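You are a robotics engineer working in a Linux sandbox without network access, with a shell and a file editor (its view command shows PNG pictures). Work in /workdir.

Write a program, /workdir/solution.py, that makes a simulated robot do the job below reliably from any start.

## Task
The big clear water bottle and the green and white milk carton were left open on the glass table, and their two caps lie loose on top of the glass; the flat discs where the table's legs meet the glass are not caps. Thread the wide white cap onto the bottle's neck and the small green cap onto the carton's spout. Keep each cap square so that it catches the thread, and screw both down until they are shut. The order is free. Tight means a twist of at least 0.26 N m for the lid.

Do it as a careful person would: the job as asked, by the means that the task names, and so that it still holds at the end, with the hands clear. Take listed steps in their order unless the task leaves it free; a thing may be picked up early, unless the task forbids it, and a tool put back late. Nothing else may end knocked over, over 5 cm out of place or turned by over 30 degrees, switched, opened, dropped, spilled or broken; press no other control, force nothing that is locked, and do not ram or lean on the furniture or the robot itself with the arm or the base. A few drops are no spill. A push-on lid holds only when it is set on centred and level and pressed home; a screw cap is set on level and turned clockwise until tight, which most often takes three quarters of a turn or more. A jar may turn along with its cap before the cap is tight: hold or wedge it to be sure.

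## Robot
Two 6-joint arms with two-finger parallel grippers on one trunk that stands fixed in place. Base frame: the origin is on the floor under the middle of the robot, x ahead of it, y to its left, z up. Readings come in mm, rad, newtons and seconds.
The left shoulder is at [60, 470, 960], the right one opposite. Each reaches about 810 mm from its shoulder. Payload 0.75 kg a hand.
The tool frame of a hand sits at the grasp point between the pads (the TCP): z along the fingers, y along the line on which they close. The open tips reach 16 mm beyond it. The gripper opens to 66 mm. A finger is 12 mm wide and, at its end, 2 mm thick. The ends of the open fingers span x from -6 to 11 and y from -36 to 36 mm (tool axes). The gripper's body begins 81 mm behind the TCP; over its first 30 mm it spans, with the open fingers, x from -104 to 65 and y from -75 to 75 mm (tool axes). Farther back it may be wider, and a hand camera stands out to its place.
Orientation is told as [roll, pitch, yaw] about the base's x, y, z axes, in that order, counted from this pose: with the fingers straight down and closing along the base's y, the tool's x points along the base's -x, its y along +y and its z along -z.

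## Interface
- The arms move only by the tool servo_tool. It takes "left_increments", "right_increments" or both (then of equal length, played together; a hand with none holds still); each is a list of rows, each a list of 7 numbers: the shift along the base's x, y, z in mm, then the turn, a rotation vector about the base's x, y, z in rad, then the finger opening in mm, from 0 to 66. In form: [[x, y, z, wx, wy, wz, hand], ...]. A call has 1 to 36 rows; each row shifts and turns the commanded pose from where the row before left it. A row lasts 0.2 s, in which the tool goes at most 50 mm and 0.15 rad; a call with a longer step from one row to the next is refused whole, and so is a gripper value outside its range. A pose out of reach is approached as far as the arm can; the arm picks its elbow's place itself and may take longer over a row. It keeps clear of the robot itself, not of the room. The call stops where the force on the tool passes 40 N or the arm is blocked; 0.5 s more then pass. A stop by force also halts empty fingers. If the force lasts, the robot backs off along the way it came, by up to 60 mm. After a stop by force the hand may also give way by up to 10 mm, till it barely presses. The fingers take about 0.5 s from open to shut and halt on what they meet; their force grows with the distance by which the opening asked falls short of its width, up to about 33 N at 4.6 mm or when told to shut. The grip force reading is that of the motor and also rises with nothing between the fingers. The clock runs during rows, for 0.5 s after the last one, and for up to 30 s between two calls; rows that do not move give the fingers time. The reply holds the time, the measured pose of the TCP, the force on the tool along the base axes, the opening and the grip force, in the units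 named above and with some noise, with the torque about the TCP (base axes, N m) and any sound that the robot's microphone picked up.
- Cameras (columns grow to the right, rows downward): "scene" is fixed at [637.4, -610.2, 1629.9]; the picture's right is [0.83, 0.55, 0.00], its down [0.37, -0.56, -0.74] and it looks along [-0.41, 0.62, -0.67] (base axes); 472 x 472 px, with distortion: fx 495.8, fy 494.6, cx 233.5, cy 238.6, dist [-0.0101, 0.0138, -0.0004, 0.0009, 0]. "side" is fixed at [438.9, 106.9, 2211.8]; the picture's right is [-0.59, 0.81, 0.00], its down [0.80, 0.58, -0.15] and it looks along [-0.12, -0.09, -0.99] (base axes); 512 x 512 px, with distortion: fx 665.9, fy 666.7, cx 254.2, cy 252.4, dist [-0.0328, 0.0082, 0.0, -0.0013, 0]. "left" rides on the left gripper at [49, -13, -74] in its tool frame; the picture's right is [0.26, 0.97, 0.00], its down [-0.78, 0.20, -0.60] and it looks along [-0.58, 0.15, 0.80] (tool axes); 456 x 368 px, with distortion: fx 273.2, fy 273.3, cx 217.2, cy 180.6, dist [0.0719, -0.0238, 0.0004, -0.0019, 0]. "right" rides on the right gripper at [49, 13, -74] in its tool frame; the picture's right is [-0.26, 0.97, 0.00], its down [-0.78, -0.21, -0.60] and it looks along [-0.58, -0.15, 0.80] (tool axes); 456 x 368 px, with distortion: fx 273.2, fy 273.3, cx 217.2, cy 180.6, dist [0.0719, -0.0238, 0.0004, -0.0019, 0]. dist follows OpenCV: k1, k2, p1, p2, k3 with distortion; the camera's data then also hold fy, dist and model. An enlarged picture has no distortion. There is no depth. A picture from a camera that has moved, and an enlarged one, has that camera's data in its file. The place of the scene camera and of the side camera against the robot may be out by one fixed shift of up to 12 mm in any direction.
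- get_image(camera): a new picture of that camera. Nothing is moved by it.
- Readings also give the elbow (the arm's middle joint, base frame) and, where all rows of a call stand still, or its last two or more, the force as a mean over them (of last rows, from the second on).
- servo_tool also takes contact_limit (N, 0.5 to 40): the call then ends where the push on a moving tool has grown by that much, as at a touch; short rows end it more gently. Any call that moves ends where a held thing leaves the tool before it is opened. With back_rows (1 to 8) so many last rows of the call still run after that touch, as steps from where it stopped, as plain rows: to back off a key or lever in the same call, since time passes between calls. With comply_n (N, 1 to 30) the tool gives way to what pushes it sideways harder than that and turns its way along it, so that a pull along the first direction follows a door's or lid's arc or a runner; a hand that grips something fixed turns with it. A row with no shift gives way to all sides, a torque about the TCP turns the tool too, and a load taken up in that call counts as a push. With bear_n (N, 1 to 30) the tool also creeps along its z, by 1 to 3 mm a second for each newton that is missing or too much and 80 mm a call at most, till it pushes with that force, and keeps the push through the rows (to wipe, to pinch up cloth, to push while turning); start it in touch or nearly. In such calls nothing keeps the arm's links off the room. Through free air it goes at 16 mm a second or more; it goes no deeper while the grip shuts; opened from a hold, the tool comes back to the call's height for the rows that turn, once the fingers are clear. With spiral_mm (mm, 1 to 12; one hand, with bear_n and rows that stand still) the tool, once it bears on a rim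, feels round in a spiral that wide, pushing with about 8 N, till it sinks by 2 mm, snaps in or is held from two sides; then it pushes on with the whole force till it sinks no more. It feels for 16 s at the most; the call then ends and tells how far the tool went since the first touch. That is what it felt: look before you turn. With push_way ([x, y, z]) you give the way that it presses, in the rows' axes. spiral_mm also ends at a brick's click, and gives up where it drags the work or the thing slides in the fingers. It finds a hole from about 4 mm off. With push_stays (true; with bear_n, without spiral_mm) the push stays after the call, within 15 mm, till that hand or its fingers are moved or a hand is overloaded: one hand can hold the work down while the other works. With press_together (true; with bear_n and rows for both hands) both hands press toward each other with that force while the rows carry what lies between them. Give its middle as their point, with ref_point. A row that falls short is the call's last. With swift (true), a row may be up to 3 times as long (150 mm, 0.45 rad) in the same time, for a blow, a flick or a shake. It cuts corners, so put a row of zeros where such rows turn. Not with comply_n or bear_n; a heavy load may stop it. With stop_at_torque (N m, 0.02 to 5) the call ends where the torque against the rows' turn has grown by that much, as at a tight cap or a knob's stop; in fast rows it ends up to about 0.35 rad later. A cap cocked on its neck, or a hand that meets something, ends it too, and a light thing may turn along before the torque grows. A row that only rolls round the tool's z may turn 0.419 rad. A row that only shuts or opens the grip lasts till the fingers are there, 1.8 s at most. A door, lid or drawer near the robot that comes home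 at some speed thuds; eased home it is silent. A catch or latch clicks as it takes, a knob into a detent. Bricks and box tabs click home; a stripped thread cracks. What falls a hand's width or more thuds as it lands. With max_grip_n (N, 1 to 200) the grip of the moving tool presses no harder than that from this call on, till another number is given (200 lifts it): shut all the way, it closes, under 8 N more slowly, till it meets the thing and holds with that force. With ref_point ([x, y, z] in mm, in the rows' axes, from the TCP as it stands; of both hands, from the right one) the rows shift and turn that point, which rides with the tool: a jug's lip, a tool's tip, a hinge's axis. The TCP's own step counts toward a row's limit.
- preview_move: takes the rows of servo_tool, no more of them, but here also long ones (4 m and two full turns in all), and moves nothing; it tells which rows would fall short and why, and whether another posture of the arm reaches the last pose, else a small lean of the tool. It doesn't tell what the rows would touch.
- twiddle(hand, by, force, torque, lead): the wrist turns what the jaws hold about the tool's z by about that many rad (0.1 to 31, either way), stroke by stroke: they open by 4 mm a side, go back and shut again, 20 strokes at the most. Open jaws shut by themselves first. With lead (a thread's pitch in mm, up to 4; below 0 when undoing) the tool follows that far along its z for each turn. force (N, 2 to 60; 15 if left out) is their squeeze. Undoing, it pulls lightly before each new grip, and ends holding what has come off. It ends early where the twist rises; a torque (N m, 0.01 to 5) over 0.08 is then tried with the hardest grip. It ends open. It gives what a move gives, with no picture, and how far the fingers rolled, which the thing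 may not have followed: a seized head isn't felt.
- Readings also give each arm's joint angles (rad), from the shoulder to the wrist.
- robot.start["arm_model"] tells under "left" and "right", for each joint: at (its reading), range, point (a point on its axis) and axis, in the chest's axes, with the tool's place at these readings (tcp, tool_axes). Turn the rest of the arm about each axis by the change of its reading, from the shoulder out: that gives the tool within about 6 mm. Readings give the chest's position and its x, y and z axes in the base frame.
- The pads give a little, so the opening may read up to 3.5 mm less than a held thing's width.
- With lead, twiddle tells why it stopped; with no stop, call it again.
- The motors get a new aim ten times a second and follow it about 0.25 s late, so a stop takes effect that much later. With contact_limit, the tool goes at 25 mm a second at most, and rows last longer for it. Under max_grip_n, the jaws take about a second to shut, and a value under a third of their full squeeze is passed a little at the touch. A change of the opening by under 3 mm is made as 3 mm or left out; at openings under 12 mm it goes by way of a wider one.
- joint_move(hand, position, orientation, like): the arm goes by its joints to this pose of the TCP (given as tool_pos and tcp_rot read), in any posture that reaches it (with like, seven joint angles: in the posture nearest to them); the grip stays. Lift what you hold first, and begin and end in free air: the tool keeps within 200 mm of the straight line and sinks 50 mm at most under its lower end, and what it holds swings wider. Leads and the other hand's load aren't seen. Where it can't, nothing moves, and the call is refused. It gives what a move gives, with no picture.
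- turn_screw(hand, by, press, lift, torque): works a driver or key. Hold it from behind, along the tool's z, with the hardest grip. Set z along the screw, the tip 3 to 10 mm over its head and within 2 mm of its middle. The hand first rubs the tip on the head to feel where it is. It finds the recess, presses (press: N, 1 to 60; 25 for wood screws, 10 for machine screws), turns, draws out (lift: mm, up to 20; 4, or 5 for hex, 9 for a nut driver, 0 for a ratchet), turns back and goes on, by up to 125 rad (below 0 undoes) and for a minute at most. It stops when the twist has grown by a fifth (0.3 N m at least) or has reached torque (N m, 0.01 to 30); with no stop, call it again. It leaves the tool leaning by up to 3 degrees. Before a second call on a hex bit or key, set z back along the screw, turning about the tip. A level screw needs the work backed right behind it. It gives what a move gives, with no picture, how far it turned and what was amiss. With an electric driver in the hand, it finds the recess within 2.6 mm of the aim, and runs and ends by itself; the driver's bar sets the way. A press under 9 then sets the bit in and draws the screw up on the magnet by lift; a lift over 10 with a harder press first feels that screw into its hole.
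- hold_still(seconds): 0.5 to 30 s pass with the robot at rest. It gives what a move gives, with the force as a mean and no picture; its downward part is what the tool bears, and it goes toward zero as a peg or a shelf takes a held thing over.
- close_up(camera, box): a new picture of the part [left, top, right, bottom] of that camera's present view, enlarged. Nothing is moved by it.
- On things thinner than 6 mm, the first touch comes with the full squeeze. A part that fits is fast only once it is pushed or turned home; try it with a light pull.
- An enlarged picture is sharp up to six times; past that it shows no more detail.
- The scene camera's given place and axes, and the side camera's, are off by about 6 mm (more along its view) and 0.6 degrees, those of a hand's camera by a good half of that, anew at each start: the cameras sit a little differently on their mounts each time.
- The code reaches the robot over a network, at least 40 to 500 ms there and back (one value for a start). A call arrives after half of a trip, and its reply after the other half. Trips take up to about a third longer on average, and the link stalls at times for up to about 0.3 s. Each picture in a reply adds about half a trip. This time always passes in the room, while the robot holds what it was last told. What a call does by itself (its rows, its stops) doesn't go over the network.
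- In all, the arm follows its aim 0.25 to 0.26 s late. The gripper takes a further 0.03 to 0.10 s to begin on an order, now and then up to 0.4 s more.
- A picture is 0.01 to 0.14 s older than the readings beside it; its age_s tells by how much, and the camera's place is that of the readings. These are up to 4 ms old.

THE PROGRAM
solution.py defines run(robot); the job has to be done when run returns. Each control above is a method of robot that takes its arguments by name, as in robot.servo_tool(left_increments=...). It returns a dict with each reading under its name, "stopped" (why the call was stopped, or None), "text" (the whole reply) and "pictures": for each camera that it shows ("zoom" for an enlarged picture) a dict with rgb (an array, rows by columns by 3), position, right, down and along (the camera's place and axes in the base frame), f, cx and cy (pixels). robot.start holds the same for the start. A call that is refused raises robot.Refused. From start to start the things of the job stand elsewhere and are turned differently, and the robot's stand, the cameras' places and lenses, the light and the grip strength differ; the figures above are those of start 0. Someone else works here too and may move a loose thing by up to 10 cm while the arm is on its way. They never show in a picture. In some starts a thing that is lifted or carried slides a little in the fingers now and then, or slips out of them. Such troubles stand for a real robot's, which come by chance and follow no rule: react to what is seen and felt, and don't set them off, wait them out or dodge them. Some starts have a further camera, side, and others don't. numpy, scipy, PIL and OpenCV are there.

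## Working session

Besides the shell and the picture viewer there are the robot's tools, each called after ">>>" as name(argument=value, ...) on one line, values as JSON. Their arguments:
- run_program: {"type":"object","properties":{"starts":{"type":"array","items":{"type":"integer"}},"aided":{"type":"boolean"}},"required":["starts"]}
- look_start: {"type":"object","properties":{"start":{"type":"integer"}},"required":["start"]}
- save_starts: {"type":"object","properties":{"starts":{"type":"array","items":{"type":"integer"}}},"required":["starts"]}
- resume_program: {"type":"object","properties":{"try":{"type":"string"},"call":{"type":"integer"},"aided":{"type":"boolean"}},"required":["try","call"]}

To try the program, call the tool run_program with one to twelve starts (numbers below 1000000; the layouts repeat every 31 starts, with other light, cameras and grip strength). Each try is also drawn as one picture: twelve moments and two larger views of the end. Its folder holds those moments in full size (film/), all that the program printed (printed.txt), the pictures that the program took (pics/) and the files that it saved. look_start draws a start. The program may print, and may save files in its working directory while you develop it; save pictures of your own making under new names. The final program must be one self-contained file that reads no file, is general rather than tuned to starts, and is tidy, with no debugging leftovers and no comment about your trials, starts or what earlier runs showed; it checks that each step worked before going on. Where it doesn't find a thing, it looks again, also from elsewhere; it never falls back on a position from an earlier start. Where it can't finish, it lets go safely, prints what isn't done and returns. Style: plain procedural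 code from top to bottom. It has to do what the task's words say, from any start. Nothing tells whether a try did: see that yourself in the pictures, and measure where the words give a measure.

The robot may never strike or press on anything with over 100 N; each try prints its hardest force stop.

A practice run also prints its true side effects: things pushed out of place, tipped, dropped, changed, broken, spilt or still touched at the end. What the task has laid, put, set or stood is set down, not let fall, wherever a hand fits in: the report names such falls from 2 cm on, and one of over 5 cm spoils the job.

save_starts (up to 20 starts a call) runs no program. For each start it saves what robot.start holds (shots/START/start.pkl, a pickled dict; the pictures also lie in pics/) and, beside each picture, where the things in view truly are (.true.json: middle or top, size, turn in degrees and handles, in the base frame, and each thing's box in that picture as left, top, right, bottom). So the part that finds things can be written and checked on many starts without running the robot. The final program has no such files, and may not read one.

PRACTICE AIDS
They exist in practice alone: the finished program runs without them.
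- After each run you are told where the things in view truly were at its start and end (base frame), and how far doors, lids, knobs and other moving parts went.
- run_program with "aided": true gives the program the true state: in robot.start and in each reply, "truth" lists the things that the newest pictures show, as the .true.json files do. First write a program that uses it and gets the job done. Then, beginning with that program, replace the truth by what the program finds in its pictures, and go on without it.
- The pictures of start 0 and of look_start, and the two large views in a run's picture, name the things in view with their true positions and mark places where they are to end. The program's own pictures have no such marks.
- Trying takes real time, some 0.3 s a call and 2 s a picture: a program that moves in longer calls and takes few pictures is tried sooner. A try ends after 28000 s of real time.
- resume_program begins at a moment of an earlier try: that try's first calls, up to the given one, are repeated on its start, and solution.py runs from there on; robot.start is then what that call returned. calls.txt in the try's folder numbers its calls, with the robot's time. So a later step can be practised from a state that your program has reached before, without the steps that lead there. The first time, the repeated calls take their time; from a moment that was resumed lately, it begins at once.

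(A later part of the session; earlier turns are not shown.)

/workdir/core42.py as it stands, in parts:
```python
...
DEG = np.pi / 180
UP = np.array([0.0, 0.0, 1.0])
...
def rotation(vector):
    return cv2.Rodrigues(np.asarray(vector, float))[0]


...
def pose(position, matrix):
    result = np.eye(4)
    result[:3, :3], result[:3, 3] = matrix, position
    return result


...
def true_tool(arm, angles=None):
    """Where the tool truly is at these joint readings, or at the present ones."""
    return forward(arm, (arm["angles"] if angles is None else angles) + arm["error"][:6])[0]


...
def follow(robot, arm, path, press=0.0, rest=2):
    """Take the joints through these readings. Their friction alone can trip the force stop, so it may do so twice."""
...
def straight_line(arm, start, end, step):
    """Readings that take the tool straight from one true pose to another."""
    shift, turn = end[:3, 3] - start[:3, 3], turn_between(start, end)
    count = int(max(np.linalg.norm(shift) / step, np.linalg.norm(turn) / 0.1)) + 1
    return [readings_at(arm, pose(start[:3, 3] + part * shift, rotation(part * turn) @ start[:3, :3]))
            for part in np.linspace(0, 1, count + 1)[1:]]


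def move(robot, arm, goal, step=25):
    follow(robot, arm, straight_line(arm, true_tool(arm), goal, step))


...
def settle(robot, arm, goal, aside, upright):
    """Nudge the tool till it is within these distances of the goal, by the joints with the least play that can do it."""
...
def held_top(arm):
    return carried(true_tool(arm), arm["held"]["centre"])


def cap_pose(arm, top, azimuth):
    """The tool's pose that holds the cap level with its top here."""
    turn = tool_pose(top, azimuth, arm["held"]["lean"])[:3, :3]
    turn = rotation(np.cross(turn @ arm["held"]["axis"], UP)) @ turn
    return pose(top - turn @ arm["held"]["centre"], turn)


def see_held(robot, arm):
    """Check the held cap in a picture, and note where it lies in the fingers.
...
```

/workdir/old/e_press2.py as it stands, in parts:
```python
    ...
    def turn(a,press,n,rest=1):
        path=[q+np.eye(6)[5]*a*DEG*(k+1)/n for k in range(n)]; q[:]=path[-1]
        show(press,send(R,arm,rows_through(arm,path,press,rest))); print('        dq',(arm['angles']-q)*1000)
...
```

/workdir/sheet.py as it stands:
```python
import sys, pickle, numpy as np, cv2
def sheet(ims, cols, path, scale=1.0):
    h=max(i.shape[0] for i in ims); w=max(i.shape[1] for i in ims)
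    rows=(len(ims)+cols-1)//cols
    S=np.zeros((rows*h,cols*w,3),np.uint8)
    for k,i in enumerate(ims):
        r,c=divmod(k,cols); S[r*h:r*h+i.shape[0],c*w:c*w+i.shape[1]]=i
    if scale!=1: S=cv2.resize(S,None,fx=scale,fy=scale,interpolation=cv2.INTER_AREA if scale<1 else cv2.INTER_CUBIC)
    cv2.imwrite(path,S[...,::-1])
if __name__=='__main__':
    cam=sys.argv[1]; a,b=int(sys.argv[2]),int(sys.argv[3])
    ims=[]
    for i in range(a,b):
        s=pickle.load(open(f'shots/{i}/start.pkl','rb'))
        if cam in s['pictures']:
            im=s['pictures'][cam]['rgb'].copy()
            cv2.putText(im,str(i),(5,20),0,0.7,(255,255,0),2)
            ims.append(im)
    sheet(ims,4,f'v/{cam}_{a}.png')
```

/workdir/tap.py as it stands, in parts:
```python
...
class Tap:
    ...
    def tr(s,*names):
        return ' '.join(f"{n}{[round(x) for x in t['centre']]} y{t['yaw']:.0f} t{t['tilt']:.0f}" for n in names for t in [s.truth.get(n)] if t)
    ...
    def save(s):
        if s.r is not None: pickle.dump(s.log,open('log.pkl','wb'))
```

View /workdir/t.png

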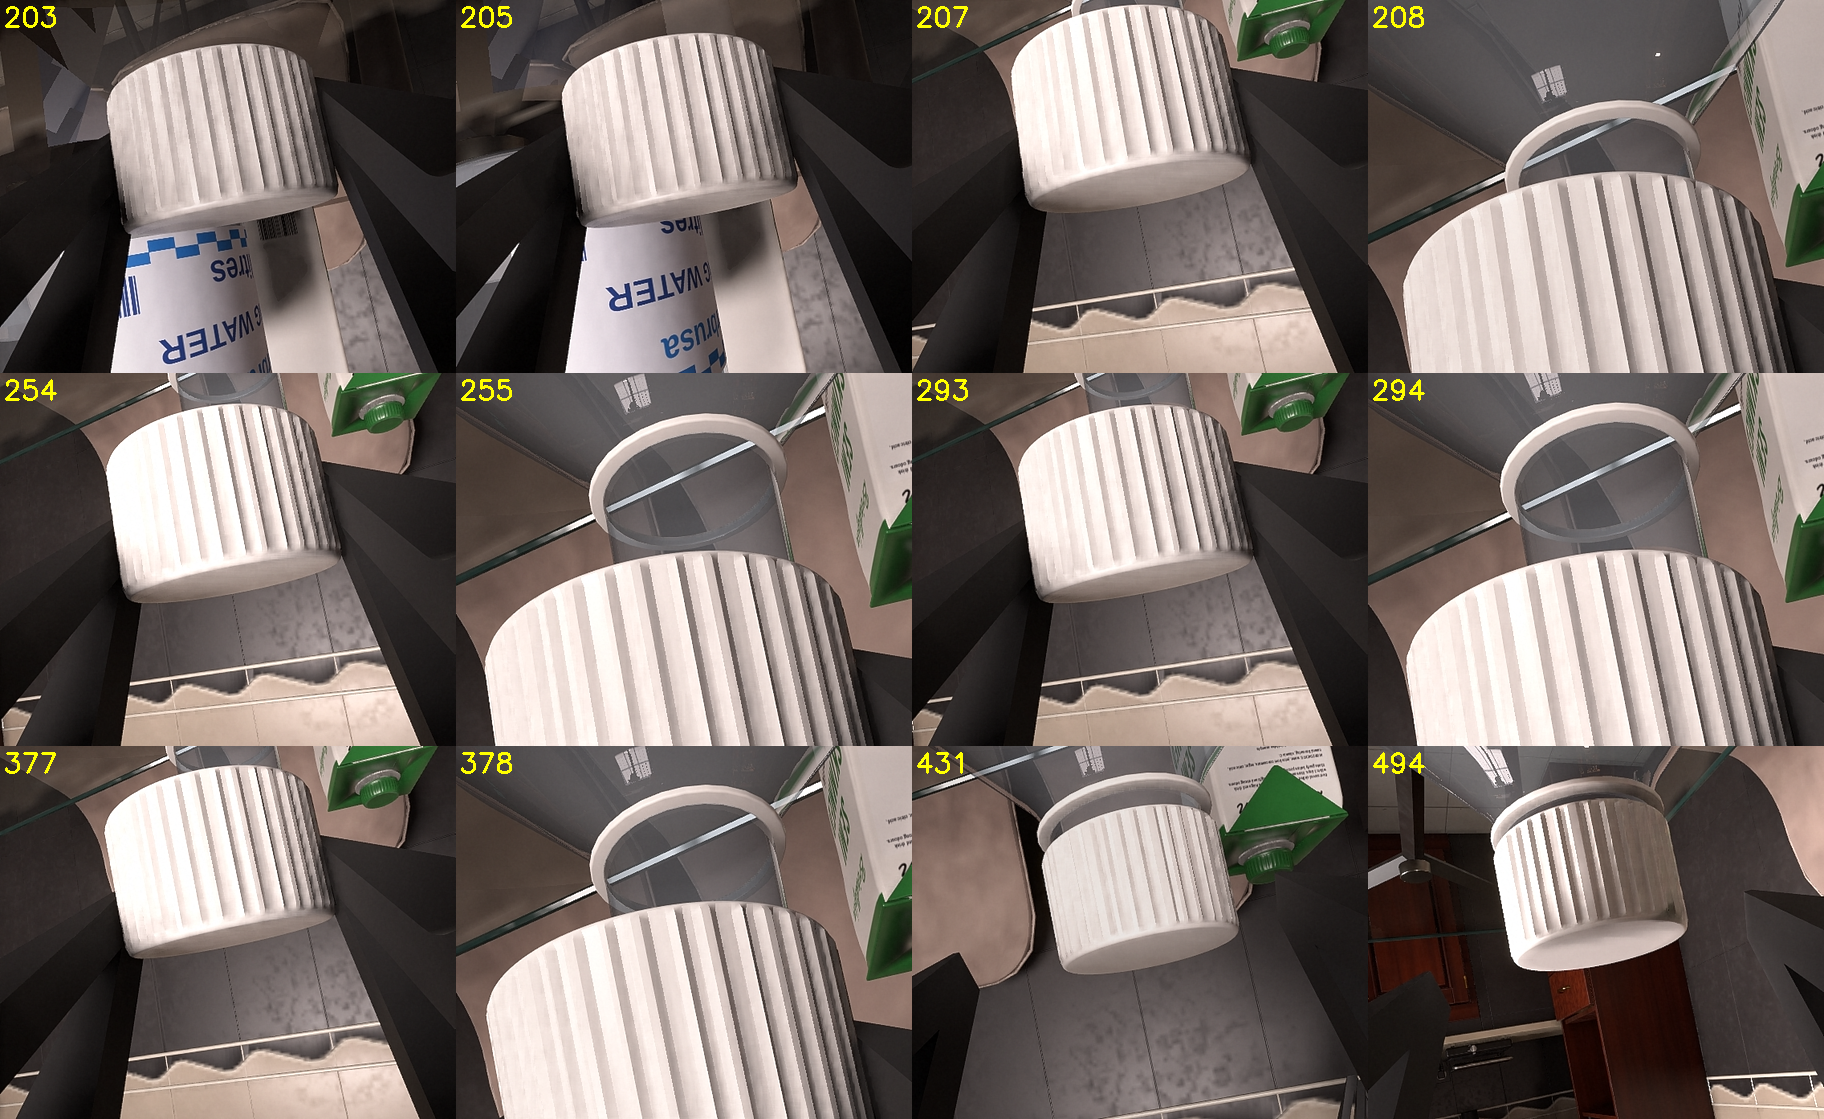

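```bash
cd /workdir; cat > solution.py <<'EOF'
import sys; sys.path.insert(0,'/workdir')
from tap import *
import core42 as C
from core42 import *
RUN,CALL,TIP,OUT,IN='042_start5',152,15*DEG,4.5,3.0
class Quit(BaseException): pass
def tipped(arm,job,foot,azimuth,tip):
    level=cap_pose(arm,foot+job['cap_height']*UP,azimuth); turn=rotation(tip*np.array([np.sin(azimuth),-np.cos(azimuth),0]))
    return pose(foot+turn@(level[:3,3]-foot),turn@level[:3,:3])
def run(robot):
    R=Tap(robot,RUN,CALL); f=C.seat_cap
    def g(rb,arm,job,az,slack):
        if R.n<CALL: return f(rb,arm,job,az,slack)
        low=-np.array([np.cos(az),np.sin(az),0]); side=np.cross(UP,low); rim0=job['place']+job['rim']*UP
        def show(t):
            T=true_tool(arm); d=held_top(arm)-job['cap_height']*T[:3,:3]@arm['held']['axis']-rim
            print(' ',R.n,t,np.round([d@low,d@side,d[2]],1),R.tr('wc','bottle'))
        for a,b in ((0,0),(-2,-1),(-4,-1),(1,-3),(-2,2),(-2,-4)):
            rim=rim0+a*low+b*side; print('bias',a,b,(a*low+b*side).round(1))
            P=lambda d,h,t:tipped(arm,job,rim+d*low+h*UP,az,t)
            move(R,arm,P(OUT,12,TIP),10); settle(R,arm,P(OUT,9,TIP),1.2,2.0)
            move(R,arm,P(OUT,1.5,TIP),3); settle(R,arm,P(OUT,0.5,TIP),1.2,0.9); show('hook')
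            move(R,arm,P(-IN,0.5,TIP),1.5); show('swept')
            way=[P(-IN,0.5,TIP),P(-IN,-3.5,TIP/2),P(0,-9,0)]
            follow(R,arm,sum((straight_line(arm,x,y,3) for x,y in zip(way,way[1:])),[])); show('level')
            move(R,arm,P(0,-15,0),3); show('down')
            move(R,arm,P(0,14,0),4); h=dict(arm['held']); see_held(R,arm); print('   held',arm['held']['centre'],arm['held']['axis'],R.tr('wc','bottle'))
        raise Quit
    C.seat_cap=g
    try: C.run(R)
    except Quit: pass
    finally: R.save()
EOF
```

```text
(no output)
```

>>> resume_program(try="042_start5", call=152, aided=true)

```text
start 5: the program ran to its end; ended at 349 s after 72 calls; force stops 0; side effects: water jug/cap is still touched; picture: runs/044_start5/film.png
truly, at the start (base frame, mm): big water bottle middle [480.0, 0.0, 894.0], turned -90.0 degrees; milk carton middle [331.0, 195.0, 866.0], turned 5.0 degrees; lid middle [340.0, 100.0, 755.0], turned -90.0 degrees
truly, at the end (base frame, mm): big water bottle middle [480.0, 0.0, 894.0], turned -90.0 degrees; milk carton middle [337.0, 196.0, 866.0], turned 4.0 degrees; lid middle [474.0, 5.0, 1070.0], turned -155.0 degrees; lid middle [337.0, 196.0, 981.0], turned -107.0 degrees
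own [ -0.9   0.2 -18. ] wc[479, 0, 1036] y-156 t1 bottle[480, 0, 894] y-90 t0
   held [-8.92 -0.06 -4.59] [-0.71  0.   -0.71] wc[479, -1, 1065] y-156 t1 bottle[480, 0, 894] y-90 t0
bias -2 -1 [0.  2.2 0. ]
  171 hook [ 3.6 -0.7 -0.3] wc[476, -4, 1052] y-155 t15 bottle[480, 0, 894] y-90 t0
  172 swept [-2.9  2.2 -2.8] wc[481, 0, 1050] y-157 t15 bottle[481, 2, 895] y-90 t1
  173 level [ 1.   0.7 -6.6] wc[480, 1, 1046] y-156 t1 bottle[480, 0, 894] y-90 t0
  174 down [  0.7   0.6 -15.2] wc[480, 1, 1038] y-156 t1 bottle[480, 0, 894] y-90 t0
   held [-9.62 -1.07 -2.78] [-0.71  0.   -0.71] wc[479, 1, 1065] y-156 t0 bottle[480, 0, 894] y-90 t0
bias -4 -1 [0.9 4.  0. ]
  186 hook [ 4.8 -0.4 -0.2] wc[475, -4, 1053] y-157 t15 bottle[480, 0, 894] y-90 t0
  187 swept [-1.8  0.6 -0.6] wc[478, 1, 1052] y-156 t15 bottle[480, 2, 895] y-90 t1
  188 level [ 0.6  1.4 -7.4] wc[480, 2, 1046] y-155 t1 bottle[480, 0, 894] y-90 t0
  189 down [  0.7   1.2 -17.4] wc[480, 2, 1036] y-156 t1 bottle[480, 0, 894] y-90 t0
   held [-8.96 -0.12 -4.28] [-0.71  0.   -0.71] wc[476, 6, 1069] y-156 t0 bottle[480, 0, 894] y-90 t0
bias 1 -3 [-3.1  0.5 -0. ]
  195 hook [ 5.7 -0.1 -0.3] wc[472, -8, 1052] y-156 t14 bottle[480, 0, 894] y-90 t0
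  196 swept [-3.7  1.8 -1.9] wc[478, 0, 1051] y-156 t15 bottle[480, 1, 894] y-90 t0
  197 level [-0.9  0.5 -1.1] wc[477, 1, 1052] y-156 t1 bottle[480, 0, 894] y-90 t0
  198 down [-1.6  0.6 -1.3] wc[477, 1, 1052] y-155 t2 bottle[480, 0, 894] y-90 t0
   held [-9.63 -1.14 -2.5 ] [-0.71  0.   -0.71] wc[477, -1, 1072] y-155 t1 bottle[480, 0, 894] y-90 t0
bias -2 2 [2.7 0.9 0. ]
  205 hook [ 3.9 -0.6  1.2] wc[477, -7, 1054] y-157 t15 bottle[480, 0, 894] y-90 t0
  206 swept [-1.8  0.5 -2.2] wc[480, -2, 1051] y-156 t15 bottle[480, 1, 894] y-90 t0
  207 level [-0.5  0.2 -9. ] wc[481, 0, 1045] y-156 t0 bottle[480, 0, 894] y-90 t0
  208 down [  0.3  -0.3 -15.9] wc[480, 0, 1038] y-156 t1 bottle[480, 0, 894] y-90 t0
   held [-8.91 -0.18 -4.18] [-0.71  0.   -0.71] wc[482, -1, 1069] y-155 t1 bottle[480, 0, 894] y-90 t0
bias -2 -4 [-2.6  3.6  0. ]
  219 hook [ 4.5  0.5 -0.2] wc[474, -4, 1052] y-156 t15 bottle[480, 1, 894] y-90 t0
  220 swept [-3.5 -1.  -1.5] wc[476, 4, 1051] y-156 t15 bottle[479, 3, 895] y-90 t1
  221 level [ 1.3  2.8 -6.8] wc[479, 1, 1046] y-156 t0 bottle[480, 0, 894] y-90 t0
  222 down [ -0.2   1.3 -16.2] wc[478, 3, 1037] y-156 t1 bottle[479, 1, 894] y-90 t0
   held [-9.65 -1.15 -2.25] [-0.71  0.   -0.71] wc[474, 5, 1070] y-155 t1 bottle[480, 0, 894] y-90 t0
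```

```bash
cd /workdir && ls && wc -l src/*.py && cat solution.py && cat dev_solution.py && cat build.sh
```

```text
__pycache__
att.pkl
attfit.py
attfit2.py
ba.py
build.sh
cal0.py
calls.py
comp.py
comp2.py
comp3.py
core.py
core33.py
core35.py
core36.py
core39.py
core42.py
core43.py
cover.py
cover2.py
det.py
dev.py
dev_solution.py
e1.py
e2.py
e3.py
ed.py
err20.pkl
err26.pkl
fitsio.py
fm.py
ft.py
geo.py
geo2.py
grab.py
hooks.py
jerr.py
jtau.py
keep.pkl
kin.py
layouts.py
lines.py
old
pics
pics.py
plan0.py
plan1.py
plays.py
ps.py
rep.py
runs
sc.pkl
sc1.py
sc2.py
seq.py
sh.pkl
sh2.pkl
sheet.py
shots
show.py
solution.py
src
start0
stops.py
t.png
t1.png
t_cap.py
t_cap2.py
t_desc.py
t_geo.py
t_held.py
t_held2.py
t_meas.py
t_plan.py
t_sq.py
t_sq2.py
t_tare.py
t_tw.py
tab.py
tap.py
tq.py
v
walk.py
wk.py
wk2.py
wk3.py
zs.py
   88 src/0_head.py
  123 src/1_geometry.py
  217 src/2_vision.py
   76 src/3_calibration.py
  130 src/4_motion.py
  104 src/5_looking.py
   81 src/6_plan.py
  142 src/7_caps.py
  188 src/8_screw.py
   81 src/9_run.py
 1230 total
import sys; sys.path.insert(0,'/workdir')
from tap import *
import core42 as C
from core42 import *
RUN,CALL,TIP,OUT,IN='042_start5',152,15*DEG,4.5,3.0
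class Quit(BaseException): pass
def tipped(arm,job,foot,azimuth,tip):
    level=cap_pose(arm,foot+job['cap_height']*UP,azimuth); turn=rotation(tip*np.array([np.sin(azimuth),-np.cos(azimuth),0]))
    return pose(foot+turn@(level[:3,3]-foot),turn@level[:3,:3])
def run(robot):
    R=Tap(robot,RUN,CALL); f=C.seat_cap
    def g(rb,arm,job,az,slack):
        if R.n<CALL: return f(rb,arm,job,az,slack)
        low=-np.array([np.cos(az),np.sin(az),0]); side=np.cross(UP,low); rim0=job['place']+job['rim']*UP
        def show(t):
            T=true_tool(arm); d=held_top(arm)-job['cap_height']*T[:3,:3]@arm['held']['axis']-rim
            print(' ',R.n,t,np.round([d@low,d@side,d[2]],1),R.tr('wc','bottle'))
        for a,b in ((0,0),(-2,-1),(-4,-1),(1,-3),(-2,2),(-2,-4)):
            rim=rim0+a*low+b*side; print('bias',a,b,(a*low+b*side).round(1))
            P=lambda d,h,t:tipped(arm,job,rim+d*low+h*UP,az,t)
            move(R,arm,P(OUT,12,TIP),10); settle(R,arm,P(OUT,9,TIP),1.2,2.0)
            move(R,arm,P(OUT,1.5,TIP),3); settle(R,arm,P(OUT,0.5,TIP),1.2,0.9); show('hook')
            move(R,arm,P(-IN,0.5,TIP),1.5); show('swept')
            way=[P(-IN,0.5,TIP),P(-IN,-3.5,TIP/2),P(0,-9,0)]
            follow(R,arm,sum((straight_line(arm,x,y,3) for x,y in zip(way,way[1:])),[])); show('level')
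            move(R,arm,P(0,-15,0),3); show('down')
            move(R,arm,P(0,14,0),4); h=dict(arm['held']); see_held(R,arm); print('   held',arm['held']['centre'],arm['held']['axis'],R.tr('wc','bottle'))
        raise Quit
    C.seat_cap=g
    try: C.run(R)
    except Quit: pass
    finally: R.save()
import sys; sys.path.insert(0,'/workdir')
from tap import *
import core as C
from hooks import hook
from sheet import sheet
def run(robot):
    R=Tap(robot); shots=[]; hook(R,False,shots)
    try: C.run(R)
    finally: R.save(); pickle.dump(R.fits,open('fits.pkl','wb')); sheet([s[1] for s in shots],8,'fits.png')
#!/bin/bash
cd /workdir; cat src/[0-9]_*.py > core.py
```

```bash
cd /workdir && cat src/0_*.py src/1_*.py src/2_*.py
```

```text
"""Screw the green cap onto the milk carton and the white cap onto the water bottle.

Lengths are in mm and angles in rad, in the base frame. A round thing's place is the middle of its top.
The hand cameras find the things, and also show how the arms truly lie against their readings.
"""
from contextlib import suppress

import cv2
import numpy as np
from scipy.spatial.transform import Rotation

DEG = np.pi / 180
UP = np.array([0.0, 0.0, 1.0])
FINGERS_DOWN = np.diag([-1.0, 1.0, -1.0])
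TABLE = 750.0
TABLE_CORNER, CELL, CELLS = np.array([180.0, -400.0]), 2.0, (252, 420)

# The arm: waist, shoulder, elbow, forearm, wrist and roll; at zero it points straight up.
JOINT_AXES = np.eye(3)[[2, 1, 1, 2, 1, 2]]
LOWEST = np.array([-2.0, -1.2, 0.55, -2.9, 0.35, -2.9])
HIGHEST = np.array([2.0, 1.35, 2.6, 2.9, 2.12, 2.9])
PLAY = np.array([2.8, 23.0, 7.0, 2.0, 2.0, 4.0]) / 1000
SAG = np.array([0.0, 24.0, 7.0, 0.0, 0.0, 0.0]) / 1000
FRICTION = np.array([0.7, 3.45, 2.2, 0.13, 0.42, 0.08])
REST_TORQUE = np.array([0.0, 0.8, 0.2, 0.0, 0.0, 0.0])
FINEST = np.array([0.3, 0.6, 0.6, 1.0, 1.0, 2.0]) / 1000
FINEST_PRESSING = np.array([0.3, 6.0, 3.0, 1.0, 1.0, 2.0]) / 1000
PRESSING_WAY = np.array([0.0, 0.9, 0.0, 0.0, 0.0, 0.0])
ERROR_SPREAD = np.r_[np.array([1.2, 0.4, 0.4, 2.5, 2.0, 2.5]) * DEG, [0.3 * DEG] * 3, [3.5] * 3]
WIDE_OPEN = 66.0
FINGERTIPS = 16.0

# Balls (x, y, z, radius in the tool frame) that cover the gripper's body and one shut finger.
HAND_BALLS = np.array([(0, y, -103, 26) for y in (-52, -18, 18, 52)] + [(48, y, -88, 24) for y in (-16, 16)]
                      + [(-88, 0, -115, 30), (-50, 0, -115, 28), (0, 0, -135, 42), (0, 0, -170, 38), (0, 0, -200, 38)])
FINGER_BALLS = np.array([(0, 1, 10, 6), (2, 6, -12, 11), (3, 12, -35, 17), (3, 16, -60, 22)])
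FINGER_CORNERS = np.array([(x, y, 17) for x in (-7, 7) for y in (0, 3)] + [(x, y, -52) for x in (-18, 25) for y in (0, 35)])
DECK_FRONT, DECK_TOP = 205.0, 833.0
ABOVE_CAPS = 1010.0
PARKED = np.array([240.0, 0.0, 200.0])

# Poses of the left hand (x, y, z, lean and roll in degrees) that overlook the table; the right one mirrors them.
LOOKOUTS = [(260, 90, 1300, 40, -140), (290, 150, 1340, 50, -150), (410, 330, 1310, 55, 150), (400, 100, 1230, 35, 140)]

# Views of a neck, in degrees: the hand's least lean, its azimuth from the arm's, and its roll.
STUDIES = [(0, 0, 130), (35, 25, 60), (0, 0, -130), (35, -25, -30), (0, 0, 0)]

# An outline is that of a stack of circles (radius, height), across which a colour measure falls (1) or rises (-1).
WHITE_CAP = {"outlines": [([(22.7, -28.1), (22.7, -1.1), (21.4, 0.0)], "white", 1)], "height": TABLE + 28.2}
GREEN_CAP = {"outlines": [([(13.55, -11.8), (12.85, -1.7), (11.7, 0.0)], "green", 1)], "height": TABLE + 11.3}
COLLAR = {"outlines": [([(22.75, -2.0), (22.75, -0.4)], "white", 1), ([(19.8, 0.0)], "white", -1)], "height": TABLE + 260.6}
SPOUT = {"outlines": [([(16.15, -10.1)], "white", 1), ([(16.15, -10.1)], "green", -1), ([(9.4, 0.0)], "white", -1)],
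         "height": TABLE + 232.7}
CAPPED_SPOUT = {"outlines": GREEN_CAP["outlines"] + [([(16.15, -14.6)], "white", 1)], "height": TABLE + 237.0, "visible": 0.7}
CAPPED_BOTTLE = {"outlines": WHITE_CAP["outlines"] + [([(22.75, -34.0), (22.7, -1.1), (21.4, 0.0)], "white", 1)],
                 "height": TABLE + 292.5, "reversed": 0.6}

# body: upright prisms (half side of a square, rounding, top) that cover the vessel.
# rim: the mouth's height over the neck's mark.
# sink: how far the cap drops over the mouth before it is turned. pinch: where along the tool's z the cap is held.
# tip_gap: how far the fingertips stay above the cap's foot; rise: how much higher they take it on the neck.
# shut_twist: the twist (N m) at the end of the thread. boxy: the top is square. light: one hand may lift the vessel.
CARTON = {"name": "the green cap on the carton", "cap": GREEN_CAP, "neck": SPOUT, "capped": CAPPED_SPOUT,
          "cap_height": 11.8, "cap_width": 26.0, "body": [(30, 6, 978), (0, 16, 992)], "rim": 0.0, "sink": 5.5,
          "opening": 45.0, "pinch": 11.0, "tip_gap": 1.5, "rise": 2.5, "shut_twist": 0.29, "boxy": True, "light": True}
BOTTLE = {"name": "the white cap on the bottle", "cap": WHITE_CAP, "neck": COLLAR, "capped": CAPPED_BOTTLE,
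          "cap_height": 28.5, "cap_width": 45.0, "body": [(0, 75, 955), (0, 58, 975), (0, 42, 995), (0, 24, 1046)],
          "rim": 28.0, "sink": 23.0, "opening": WIDE_OPEN, "pinch": 3.0, "tip_gap": 4.0, "rise": 0.0,
          "shut_twist": 0.52, "boxy": False, "light": False}
BOX_TOP = TABLE + 221.0

# Offsets at which a cap is tried on the mouth.
FEELERS = [(0, 0)] + [(1.5 * np.cos(way), 1.5 * np.sin(way)) for way in np.array([0, 180, 60, 240, 120, 300]) * DEG]
THREAD, FREE_RUN, CAUGHT = 270 * DEG, 240 * DEG, 70 * DEG
THREAD_DEPTH = 3.0
EASED, LIGHT_PRESS, HARD_PRESS, HARDEST_PRESS = 2.0, 6.0, 22.0, 27.0
TIGHT = 0.26
EASY_ELBOW = 1.0
TEST_LIFT = 18.0
ATTEMPTS = 4
IN_SIGHT = np.array([8.0, 0.0, 95.0])
BACK_OFF = 45.0
HEIGHT_SPREAD = 2.0
FAR_EDGE, NEAR_EDGE = 0.06, 0.2


class Trouble(Exception):
    """A step did not work; the text tells which."""


# ---------------------------------------------------------------- geometry and kinematics

def rotation(vector):
    return cv2.Rodrigues(np.asarray(vector, float))[0]


def turn_between(start, end):
    """The rotation vector that turns one pose into the other."""
    return Rotation.from_matrix(end[:3, :3] @ start[:3, :3].T).as_rotvec()


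def wrapped(angle, period=2 * np.pi):
    return (angle + period / 2) % period - period / 2


def pose(position, matrix):
    result = np.eye(4)
    result[:3, :3], result[:3, 3] = matrix, position
    return result


def carried(frame, points):
    """Points given in a frame, in the axes that the frame itself is given in."""
    return np.asarray(points, float) @ frame[:3, :3].T + frame[:3, 3]


def shifted(frame, shift):
    return pose(frame[:3, 3] + shift, frame[:3, :3])


def tool_pose(position, azimuth, lean, roll=0.0):
    """The tool with its fingers leaning from straight down toward the azimuth."""
    return pose(position, rotation(UP * azimuth) @ rotation([0, -lean, 0]) @ FINGERS_DOWN @ rotation(UP * roll))


def bearing(arm, place):
    """The azimuth from the arm's shoulder to a place."""
    return np.arctan2(place[1] - arm["shoulder"][1], place[0] - arm["shoulder"][0])


def forward(arm, angles):
    """The tool's pose and the axes and places of the joints at these joint angles."""
    place, turn, axes, places = arm["shoulder"], np.eye(3), [], []
    for axis, angle, length in zip(JOINT_AXES, angles, arm["links"]):
        axes.append(turn @ axis)
        places.append(place)
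        turn = turn @ rotation(axis * angle)
        place = place + length * turn[:, 2]
    return pose(place, turn), np.array(axes), np.array(places)


def inverse(arm, tool):
    """The joint angles that give this pose; out of reach, the elbow comes out straight."""
    _, upper, fore, _, hand, _ = arm["links"]
    wrist = tool[:3, 3] - hand * tool[:3, 2] - arm["shoulder"]
    elbow = np.arccos(np.clip((wrist @ wrist - upper ** 2 - fore ** 2) / (2 * upper * fore), -1, 1))
    waist = np.arctan2(wrist[1], wrist[0])
    shoulder = np.arctan2(np.hypot(*wrist[:2]), wrist[2]) - np.arctan2(fore * np.sin(elbow), upper + fore * np.cos(elbow))
    rest = (rotation(UP * waist) @ rotation([0, shoulder + elbow, 0])).T @ tool[:3, :3]
    return np.array([waist, shoulder, elbow, np.arctan2(rest[1, 2], rest[0, 2]),
                     np.arccos(np.clip(rest[2, 2], -1, 1)), np.arctan2(rest[2, 1], -rest[2, 0])])


def make_arm(start, name):
    model = start["arm_model"][name]
    points = np.array([model["point"][1], model["point"][3], model["point"][5], model["tcp"]])
    upper, fore, hand = np.linalg.norm(np.diff(points, axis=0), axis=1)
    arm = {
        "name": name,
        "side": 1 if name == "left" else -1,
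        "shoulder": points[0] + start["chest position"],
        "links": [0, upper, fore, 0, hand, 0],
        "error": np.zeros(len(ERROR_SPREAD)),
        "opening": WIDE_OPEN,
        "press": 0.0,
        "held": None,
        "views": [],
        "marks": [],
    }
    take_readings(arm, start)
    arm["mount"] = np.linalg.inv(forward(arm, arm["angles"])[0]) @ camera_pose(start["pictures"][name])
    arm["lens"] = make_view(start["pictures"][name], arm)
    return arm


def take_readings(arm, reply):
    """Note the joint angles, the grip, and from the motors' torques how far each joint trails its command."""
    name = arm["name"]
    turn = Rotation.from_euler("xyz", reply[name + "_tcp_rot"]).as_matrix()
    arm["angles"] = inverse(arm, pose(reply[name + "_tool_pos"], turn @ FINGERS_DOWN))
    for key in ("width", "grasp_force", "force", "moment"):
        arm[key] = np.array(reply[f"{name}_{key}"])
    _, axes, places = forward(arm, arm["angles"])
    friction = arm["force"] - UP * arm["press"]
    torques = np.r_[np.cross(axes[:3], places[4] - places[:3]) @ friction / 1000, axes[3:] @ arm["moment"]]
    arm["lag"] = PLAY * (REST_TORQUE - torques) / FRICTION + pressing_lag(arm, arm["angles"], arm["press"])


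def pressing_lag(arm, angles, press):
    """How far the joints' commands must lead for the tool to press straight down with this force."""
    tool, axes, places = forward(arm, angles)
    return PLAY / FRICTION * -np.cross(axes, tool[:3, 3] - places)[:, 2] * press / 1000


def camera_pose(picture):
    axes = np.array([picture["right"], picture["down"], picture["along"]]).T
    return pose(picture["position"], Rotation.from_matrix(axes).as_matrix())


def true_tool(arm, angles=None):
    """Where the tool truly is at these joint readings, or at the present ones."""
    return forward(arm, (arm["angles"] if angles is None else angles) + arm["error"][:6])[0]


def true_camera(arm, angles):
    return true_tool(arm, angles) @ pose(arm["error"][9:], rotation(arm["error"][6:9])) @ arm["mount"]


def readings_at(arm, tool):
    """What the joints read when the tool truly has this pose."""
    return inverse(arm, tool) - arm["error"][:6]
# ---------------------------------------------------------------- pictures

def project(view, points):
    """Pixels of points in the base frame; points behind the camera go far outside the picture."""
    local = (np.asarray(points, float) - view["pose"][:3, 3]) @ view["pose"][:3, :3]
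    depth = np.maximum(local[..., 2], 1e-3)
    x, y = local[..., 0] / depth, local[..., 1] / depth
    k1, k2, p1, p2, _ = view["dist"]
    square = np.minimum(x * x + y * y, 1.5)
    radial = 1 + k1 * square + k2 * square ** 2
    x, y = x * (radial + 2 * p1 * y + 2 * p2 * x) + p2 * square, y * (radial + 2 * p2 * x + 2 * p1 * y) + p1 * square
    return np.clip(np.stack([view["cx"] + view["f"] * x, view["cy"] + view["fy"] * y], -1), -1e4, 1e4)


def rays(view, pixels):
    """Unit rays through pixels, in the camera's axes."""
    lens = np.array([[view["f"], 0, view["cx"]], [0, view["fy"], view["cy"]], [0, 0, 1]])
    flat = cv2.undistortPoints(np.asarray(pixels, float).reshape(-1, 1, 2), lens, view["dist"]).reshape(-1, 2)
    result = np.c_[flat, np.ones(len(flat))]
    return result / np.linalg.norm(result, axis=1)[:, None]


def along_ray(view, point, height):
    """Where the ray from the camera through a point meets this height."""
    camera = view["pose"][:3, 3]
    return camera + (point - camera) * (height - camera[2]) / (point[2] - camera[2])


def sample(image, pixels, outside=np.nan):
    pixels = np.asarray(pixels, np.float32)
    return cv2.remap(image, pixels[..., 0], pixels[..., 1], cv2.INTER_LINEAR,
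                     borderMode=cv2.BORDER_CONSTANT, borderValue=outside)


def make_view(picture, arm):
    """A hand camera's picture with its best known pose, its colour measures and the part that the fingers leave free."""
    view = {key: picture[key] for key in ("rgb", "f", "cx", "cy")}
    view["fy"] = picture.get("fy", picture["f"])
    view["dist"] = np.array(picture.get("dist", np.zeros(5)), float)
    view["angles"], view["pose"] = arm["angles"], true_camera(arm, arm["angles"])
    rgb = cv2.GaussianBlur(picture["rgb"].astype(np.float32), (0, 0), 0.7)
    view["white"] = np.log(rgb.min(2) + 12)
    view["green"] = np.log(rgb[..., 1] + 12) - np.log((rgb[..., 0] + rgb[..., 2]) / 2 + 12)
    view["free"] = np.ones(rgb.shape[:2], np.float32)
    for side in (1, -1):
        finger = (FINGER_CORNERS + [0, arm["width"] / 2, 0]) * [1, side, 1]
        corners = project(view, carried(true_tool(arm), finger))
        cv2.fillConvexPoly(view["free"], cv2.convexHull(corners.astype(np.int32)), 0.0)
    return view


def straight_edges(view):
    """For each straight edge, the normal of the plane through it and the camera, and its length in pixels."""
    grey = np.log(view["rgb"].astype(np.float32).mean(2) + 8)
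    grey = np.clip(128 + 250 * (grey - cv2.GaussianBlur(grey, (0, 0), 12)), 0, 255).astype(np.uint8)
    found = cv2.createLineSegmentDetector(cv2.LSD_REFINE_STD, 0.8, 0.6, 1.5).detect(grey)[0]
    if found is None:
        return np.zeros((0, 3)), np.zeros(0)
    ends = found.reshape(-1, 2, 2)
    length = np.linalg.norm(ends[:, 0] - ends[:, 1], axis=1)
    free = cv2.erode(view["free"], np.ones((25, 25)))
    normals = np.cross(rays(view, ends[:, 0]), rays(view, ends[:, 1]))
    keep = (length > 16) & (sample(free, ends.mean(1)[None], 0.0)[0] > 0.5)
    return normals[keep] / np.linalg.norm(normals[keep], axis=1)[:, None], length[keep]


def outline(view, centre, axis, circles, count=90):
    """Points along the outline of a stack of circles, and the outward directions there in the picture."""
    across = np.cross(axis, [0.0, 1.0, 0.0])
    across /= np.linalg.norm(across)
    turn = np.linspace(0, 2 * np.pi, 120, endpoint=False)[:, None]
    ring = np.cos(turn) * across + np.sin(turn) * np.cross(axis, across)
    points = np.vstack([centre + radius * ring + height * axis for radius, height in circles])
    pixels = project(view, points)
    order = cv2.convexHull(pixels.astype(np.float32), returnPoints=False).ravel()
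    order = np.r_[order, order[0]]
    steps = np.diff(pixels[order], axis=0)
    along = np.r_[0, np.cumsum(np.linalg.norm(steps, axis=1))]
    places = (np.arange(count) + 0.5) / count * along[-1]
    spots = np.stack([np.interp(places, along, points[order, k]) for k in range(3)], 1)
    tangent = steps[np.clip(np.searchsorted(along, places) - 1, 0, len(steps) - 1)]
    return spots, tangent[:, ::-1] * [1, -1] / (np.linalg.norm(tangent, axis=1)[:, None] + 1e-9)


def radius_of(shape):
    return max(radius for circles, _, _ in shape["outlines"] for radius, _ in circles)


def pixel_scale(view, point):
    """Pixels for each mm at this point."""
    return view["f"] / max((point - view["pose"][:3, 3]) @ view["pose"][:3, 2], 20.0)


def edge_directions(view, measure, blur, clear_step):
    """The picture of the ways in which a colour measure falls off, of length near one where it does so by a clear step."""
    image = cv2.GaussianBlur(view[measure], (0, 0), blur)
    fall = -np.dstack([cv2.Sobel(image, cv2.CV_32F, *way) for way in ((1, 0), (0, 1))]) * np.float32(blur / 3)
    return fall / np.sqrt((fall ** 2).sum(2) + clear_step ** 2)[..., None] * view["free"][..., None]


def outline_scores(view, shape, middle, offsets, axis, directions):
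    """How well the picture's edges follow the shape's outlines at each of these small offsets from the middle."""
    shifts = project(view, middle + offsets) - project(view, middle)
    total = 0.0
    for circles, measure, sign in shape["outlines"]:
        points, normals = outline(view, middle, axis, circles, 36)
        fall = sample(directions[measure], project(view, points) + shifts[:, None], 0.0)
        agreement = sign * (fall[..., 0] * normals[:, 0] + fall[..., 1] * normals[:, 1])
        total = total + (agreement ** 2 * np.maximum(agreement, -shape.get("reversed", -0.3) * agreement)).mean(1)
    return total / len(shape["outlines"])


def square_grid(steps, first, second):
    return (steps[:, None, None] * first + steps[None, :, None] * second).reshape(-1, 3)


def search_near(view, shape, guess, span, rise, axis=UP, normal=UP):
    """Where the shape best matches the picture, within `span` mm of the guess and `rise` mm of it along the normal."""
    blur = max(0.6 * pixel_scale(view, guess), 0.8)
    directions = {measure: edge_directions(view, measure, blur, NEAR_EDGE) for _, measure, _ in shape["outlines"]}
    ray = (guess - view["pose"][:3, 3]) / np.linalg.norm(guess - view["pose"][:3, 3])
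    offsets = square_grid(np.arange(-span, span + 0.1, 0.7), *view["pose"][:3, :2].T)
    middles = guess + np.linspace(-span, span, 11)[:, None] * ray
    scores = np.array([outline_scores(view, shape, middle, offsets, axis, directions) for middle in middles])
    shifts = middles[:, None] + offsets - guess
    scores *= 1 - 0.06 * (shifts ** 2).sum(2) / span ** 2
    scores[np.abs(shifts @ normal) > rise] = -np.inf
    return guess + shifts[np.unravel_index(scores.argmax(), scores.shape)]


def table_scores(view, shape, height):
    """How well the shape matches the picture at this height over each cell of the table."""
    directions = {measure: edge_directions(view, measure, 0.8, FAR_EDGE) for _, measure, _ in shape["outlines"]}
    offsets = square_grid(CELL * np.arange(-10, 11), *np.eye(3)[:2])
    scores = np.zeros(CELLS, np.float32)
    for row in range(10, CELLS[0], 21):
        for column in range(10, CELLS[1], 21):
            middle = np.r_[TABLE_CORNER + CELL * np.array([row, column]), height]
            if np.all(np.abs(project(view, middle) - [view["cx"], view["cy"]]) < 1.15 * np.array([view["cx"], view["cy"]])):
                block = outline_scores(view, shape, middle, offsets, UP, directions)
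                scores[row - 10:row + 11, column - 10:column + 11] = block.reshape(21, 21)
    return scores


def search_table(views, shape, height):
    """The likeliest places of the shape at this height, the best first."""
    near = cv2.getStructuringElement(cv2.MORPH_ELLIPSE, (9, 9))
    total = sum(cv2.GaussianBlur(cv2.dilate(np.maximum(table_scores(view, shape, height), 0) ** 2, near), (0, 0), 1.5) for view in views)
    found = []
    for _ in range(3):
        cell = np.unravel_index(total.argmax(), total.shape)
        found.append(np.r_[TABLE_CORNER + CELL * np.array(cell), height])
        cv2.circle(total, (int(cell[1]), int(cell[0])), 15, 0.0, -1)
    return found


def square_facing(view, middle):
    """Which way the sides of a level green square about this middle face, up to quarter turns; None where it is not seen."""
    steps = np.arange(-55, 55.1, 0.5)
    pixels = project(view, middle + square_grid(steps, *np.eye(3)[:2])).reshape(len(steps), -1, 2)
    from_above = cv2.GaussianBlur(sample(np.where(view["free"] > 0.5, view["green"], np.nan), pixels), (0, 0), 1.5)
    slope_x, slope_y = np.nan_to_num(np.gradient(from_above))
    steep = (np.hypot(slope_x, slope_y) / 0.03) ** 4
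    weight = steep / (steep + 1) * (np.abs(np.hypot(*np.meshgrid(steps, steps)) - 40) < 14)
    votes = np.histogram(np.arctan2(slope_y, slope_x) % (90 * DEG), 90, (0, 90 * DEG), weights=weight)[0]
    ways = (np.arange(90) + 0.5) * DEG
    votes = np.exp(20 * (np.cos(4 * (ways[:, None] - ways)) - 1)) @ votes
    return ways[votes.argmax()] if votes.max() > 450 else None


def edge_profiles(view, shape, centre, axis, steps, blur):
    """The shape's outline points, and how steeply its colour measure falls off at steps (mm) across each."""
    scale = pixel_scale(view, centre)
    gap = max(blur * scale, 0.7)
    all_points, all_normals, falls = [], [], []
    for circles, measure, sign in shape["outlines"]:
        points, normals = outline(view, centre, axis, circles)
        image = cv2.GaussianBlur(view[measure], (0, 0), 0.6 * gap)
        image[view["free"] < 0.5] = np.nan
        pixels = project(view, points)[:, None] + (steps * scale)[None, :, None] * normals[:, None]
        fall = sign * (sample(image, pixels - gap * normals[:, None]) - sample(image, pixels + gap * normals[:, None]))
        falls.append(np.maximum(fall, -shape.get("reversed", 0.0) * fall))
        all_points.append(points)
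        all_normals.append(normals)
    return np.vstack(all_points), np.vstack(all_normals), np.vstack(falls), scale


def fit_shape(view, shape, centre, axis=UP, lean_spread=1e-5, height_spread=10.0):
    """Fit a round thing's outlines to the picture's edges, from a guess that is good to a few mm.

    Gives its centre, the centre's covariance, its axis, and which share of its outline matched.
    """
    guess, lean, first_axis = np.array(centre, float), np.zeros(3), axis
    centre = guess.copy()
    prior = np.diag(np.array([10.0, 10.0, height_spread] + [lean_spread] * 3) ** -2)
    for width in (2.0, 1.4, 1.0, 0.7, 0.7):
        steps = np.linspace(-1.5 * width, 1.5 * width, 61)
        points, normals, falls, scale = edge_profiles(view, shape, centre, axis, steps, max(0.12 * width, 0.2))
        seen = ~np.isnan(falls[:, 30])
        falls = np.nan_to_num(falls)
        peaks = np.zeros_like(falls)
        peaks[:, 1:-1] = (falls[:, 1:-1] > falls[:, :-2]) & (falls[:, 1:-1] >= falls[:, 2:])
        peaks *= np.tanh(np.maximum(falls - 0.02, 0) / 0.15) * falls / (falls.max(1, keepdims=True) + 1e-6)
        moves = [np.broadcast_to(way, points.shape) for way in np.eye(3)] + [np.cross(way, points - centre) for way in np.eye(3)]
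        slope = np.stack([((project(view, points + 0.01 * move) - project(view, points)) * normals).sum(1) for move in moves], 1)
        slope /= 0.01 * scale
        change, noise = np.zeros(6), max(0.25 * width, 0.7 / scale)
        for spread in noise * np.array([3, 2, 1.5, 1, 1, 1]):
            weight = peaks * np.exp(-0.5 * ((steps - (slope @ change)[:, None]) / spread) ** 2)
            best = weight.argmax(1)
            weight = weight.max(1)
            information = slope.T @ (slope * weight[:, None]) / (3 * noise) ** 2 + prior
            change = np.linalg.solve(information, slope.T @ (weight * steps[best]) / (3 * noise) ** 2 - prior @ np.r_[centre - guess, lean])
        centre, lean = centre + change[:3], lean + change[3:]
        axis = rotation(lean) @ first_axis
    return {"centre": centre, "axis": axis, "spread": np.linalg.inv(information)[:3, :3],
            "match": (weight > 0.2).sum() / max(seen.sum(), 1) / shape.get("visible", 1.0), "seen": seen.mean()}
```

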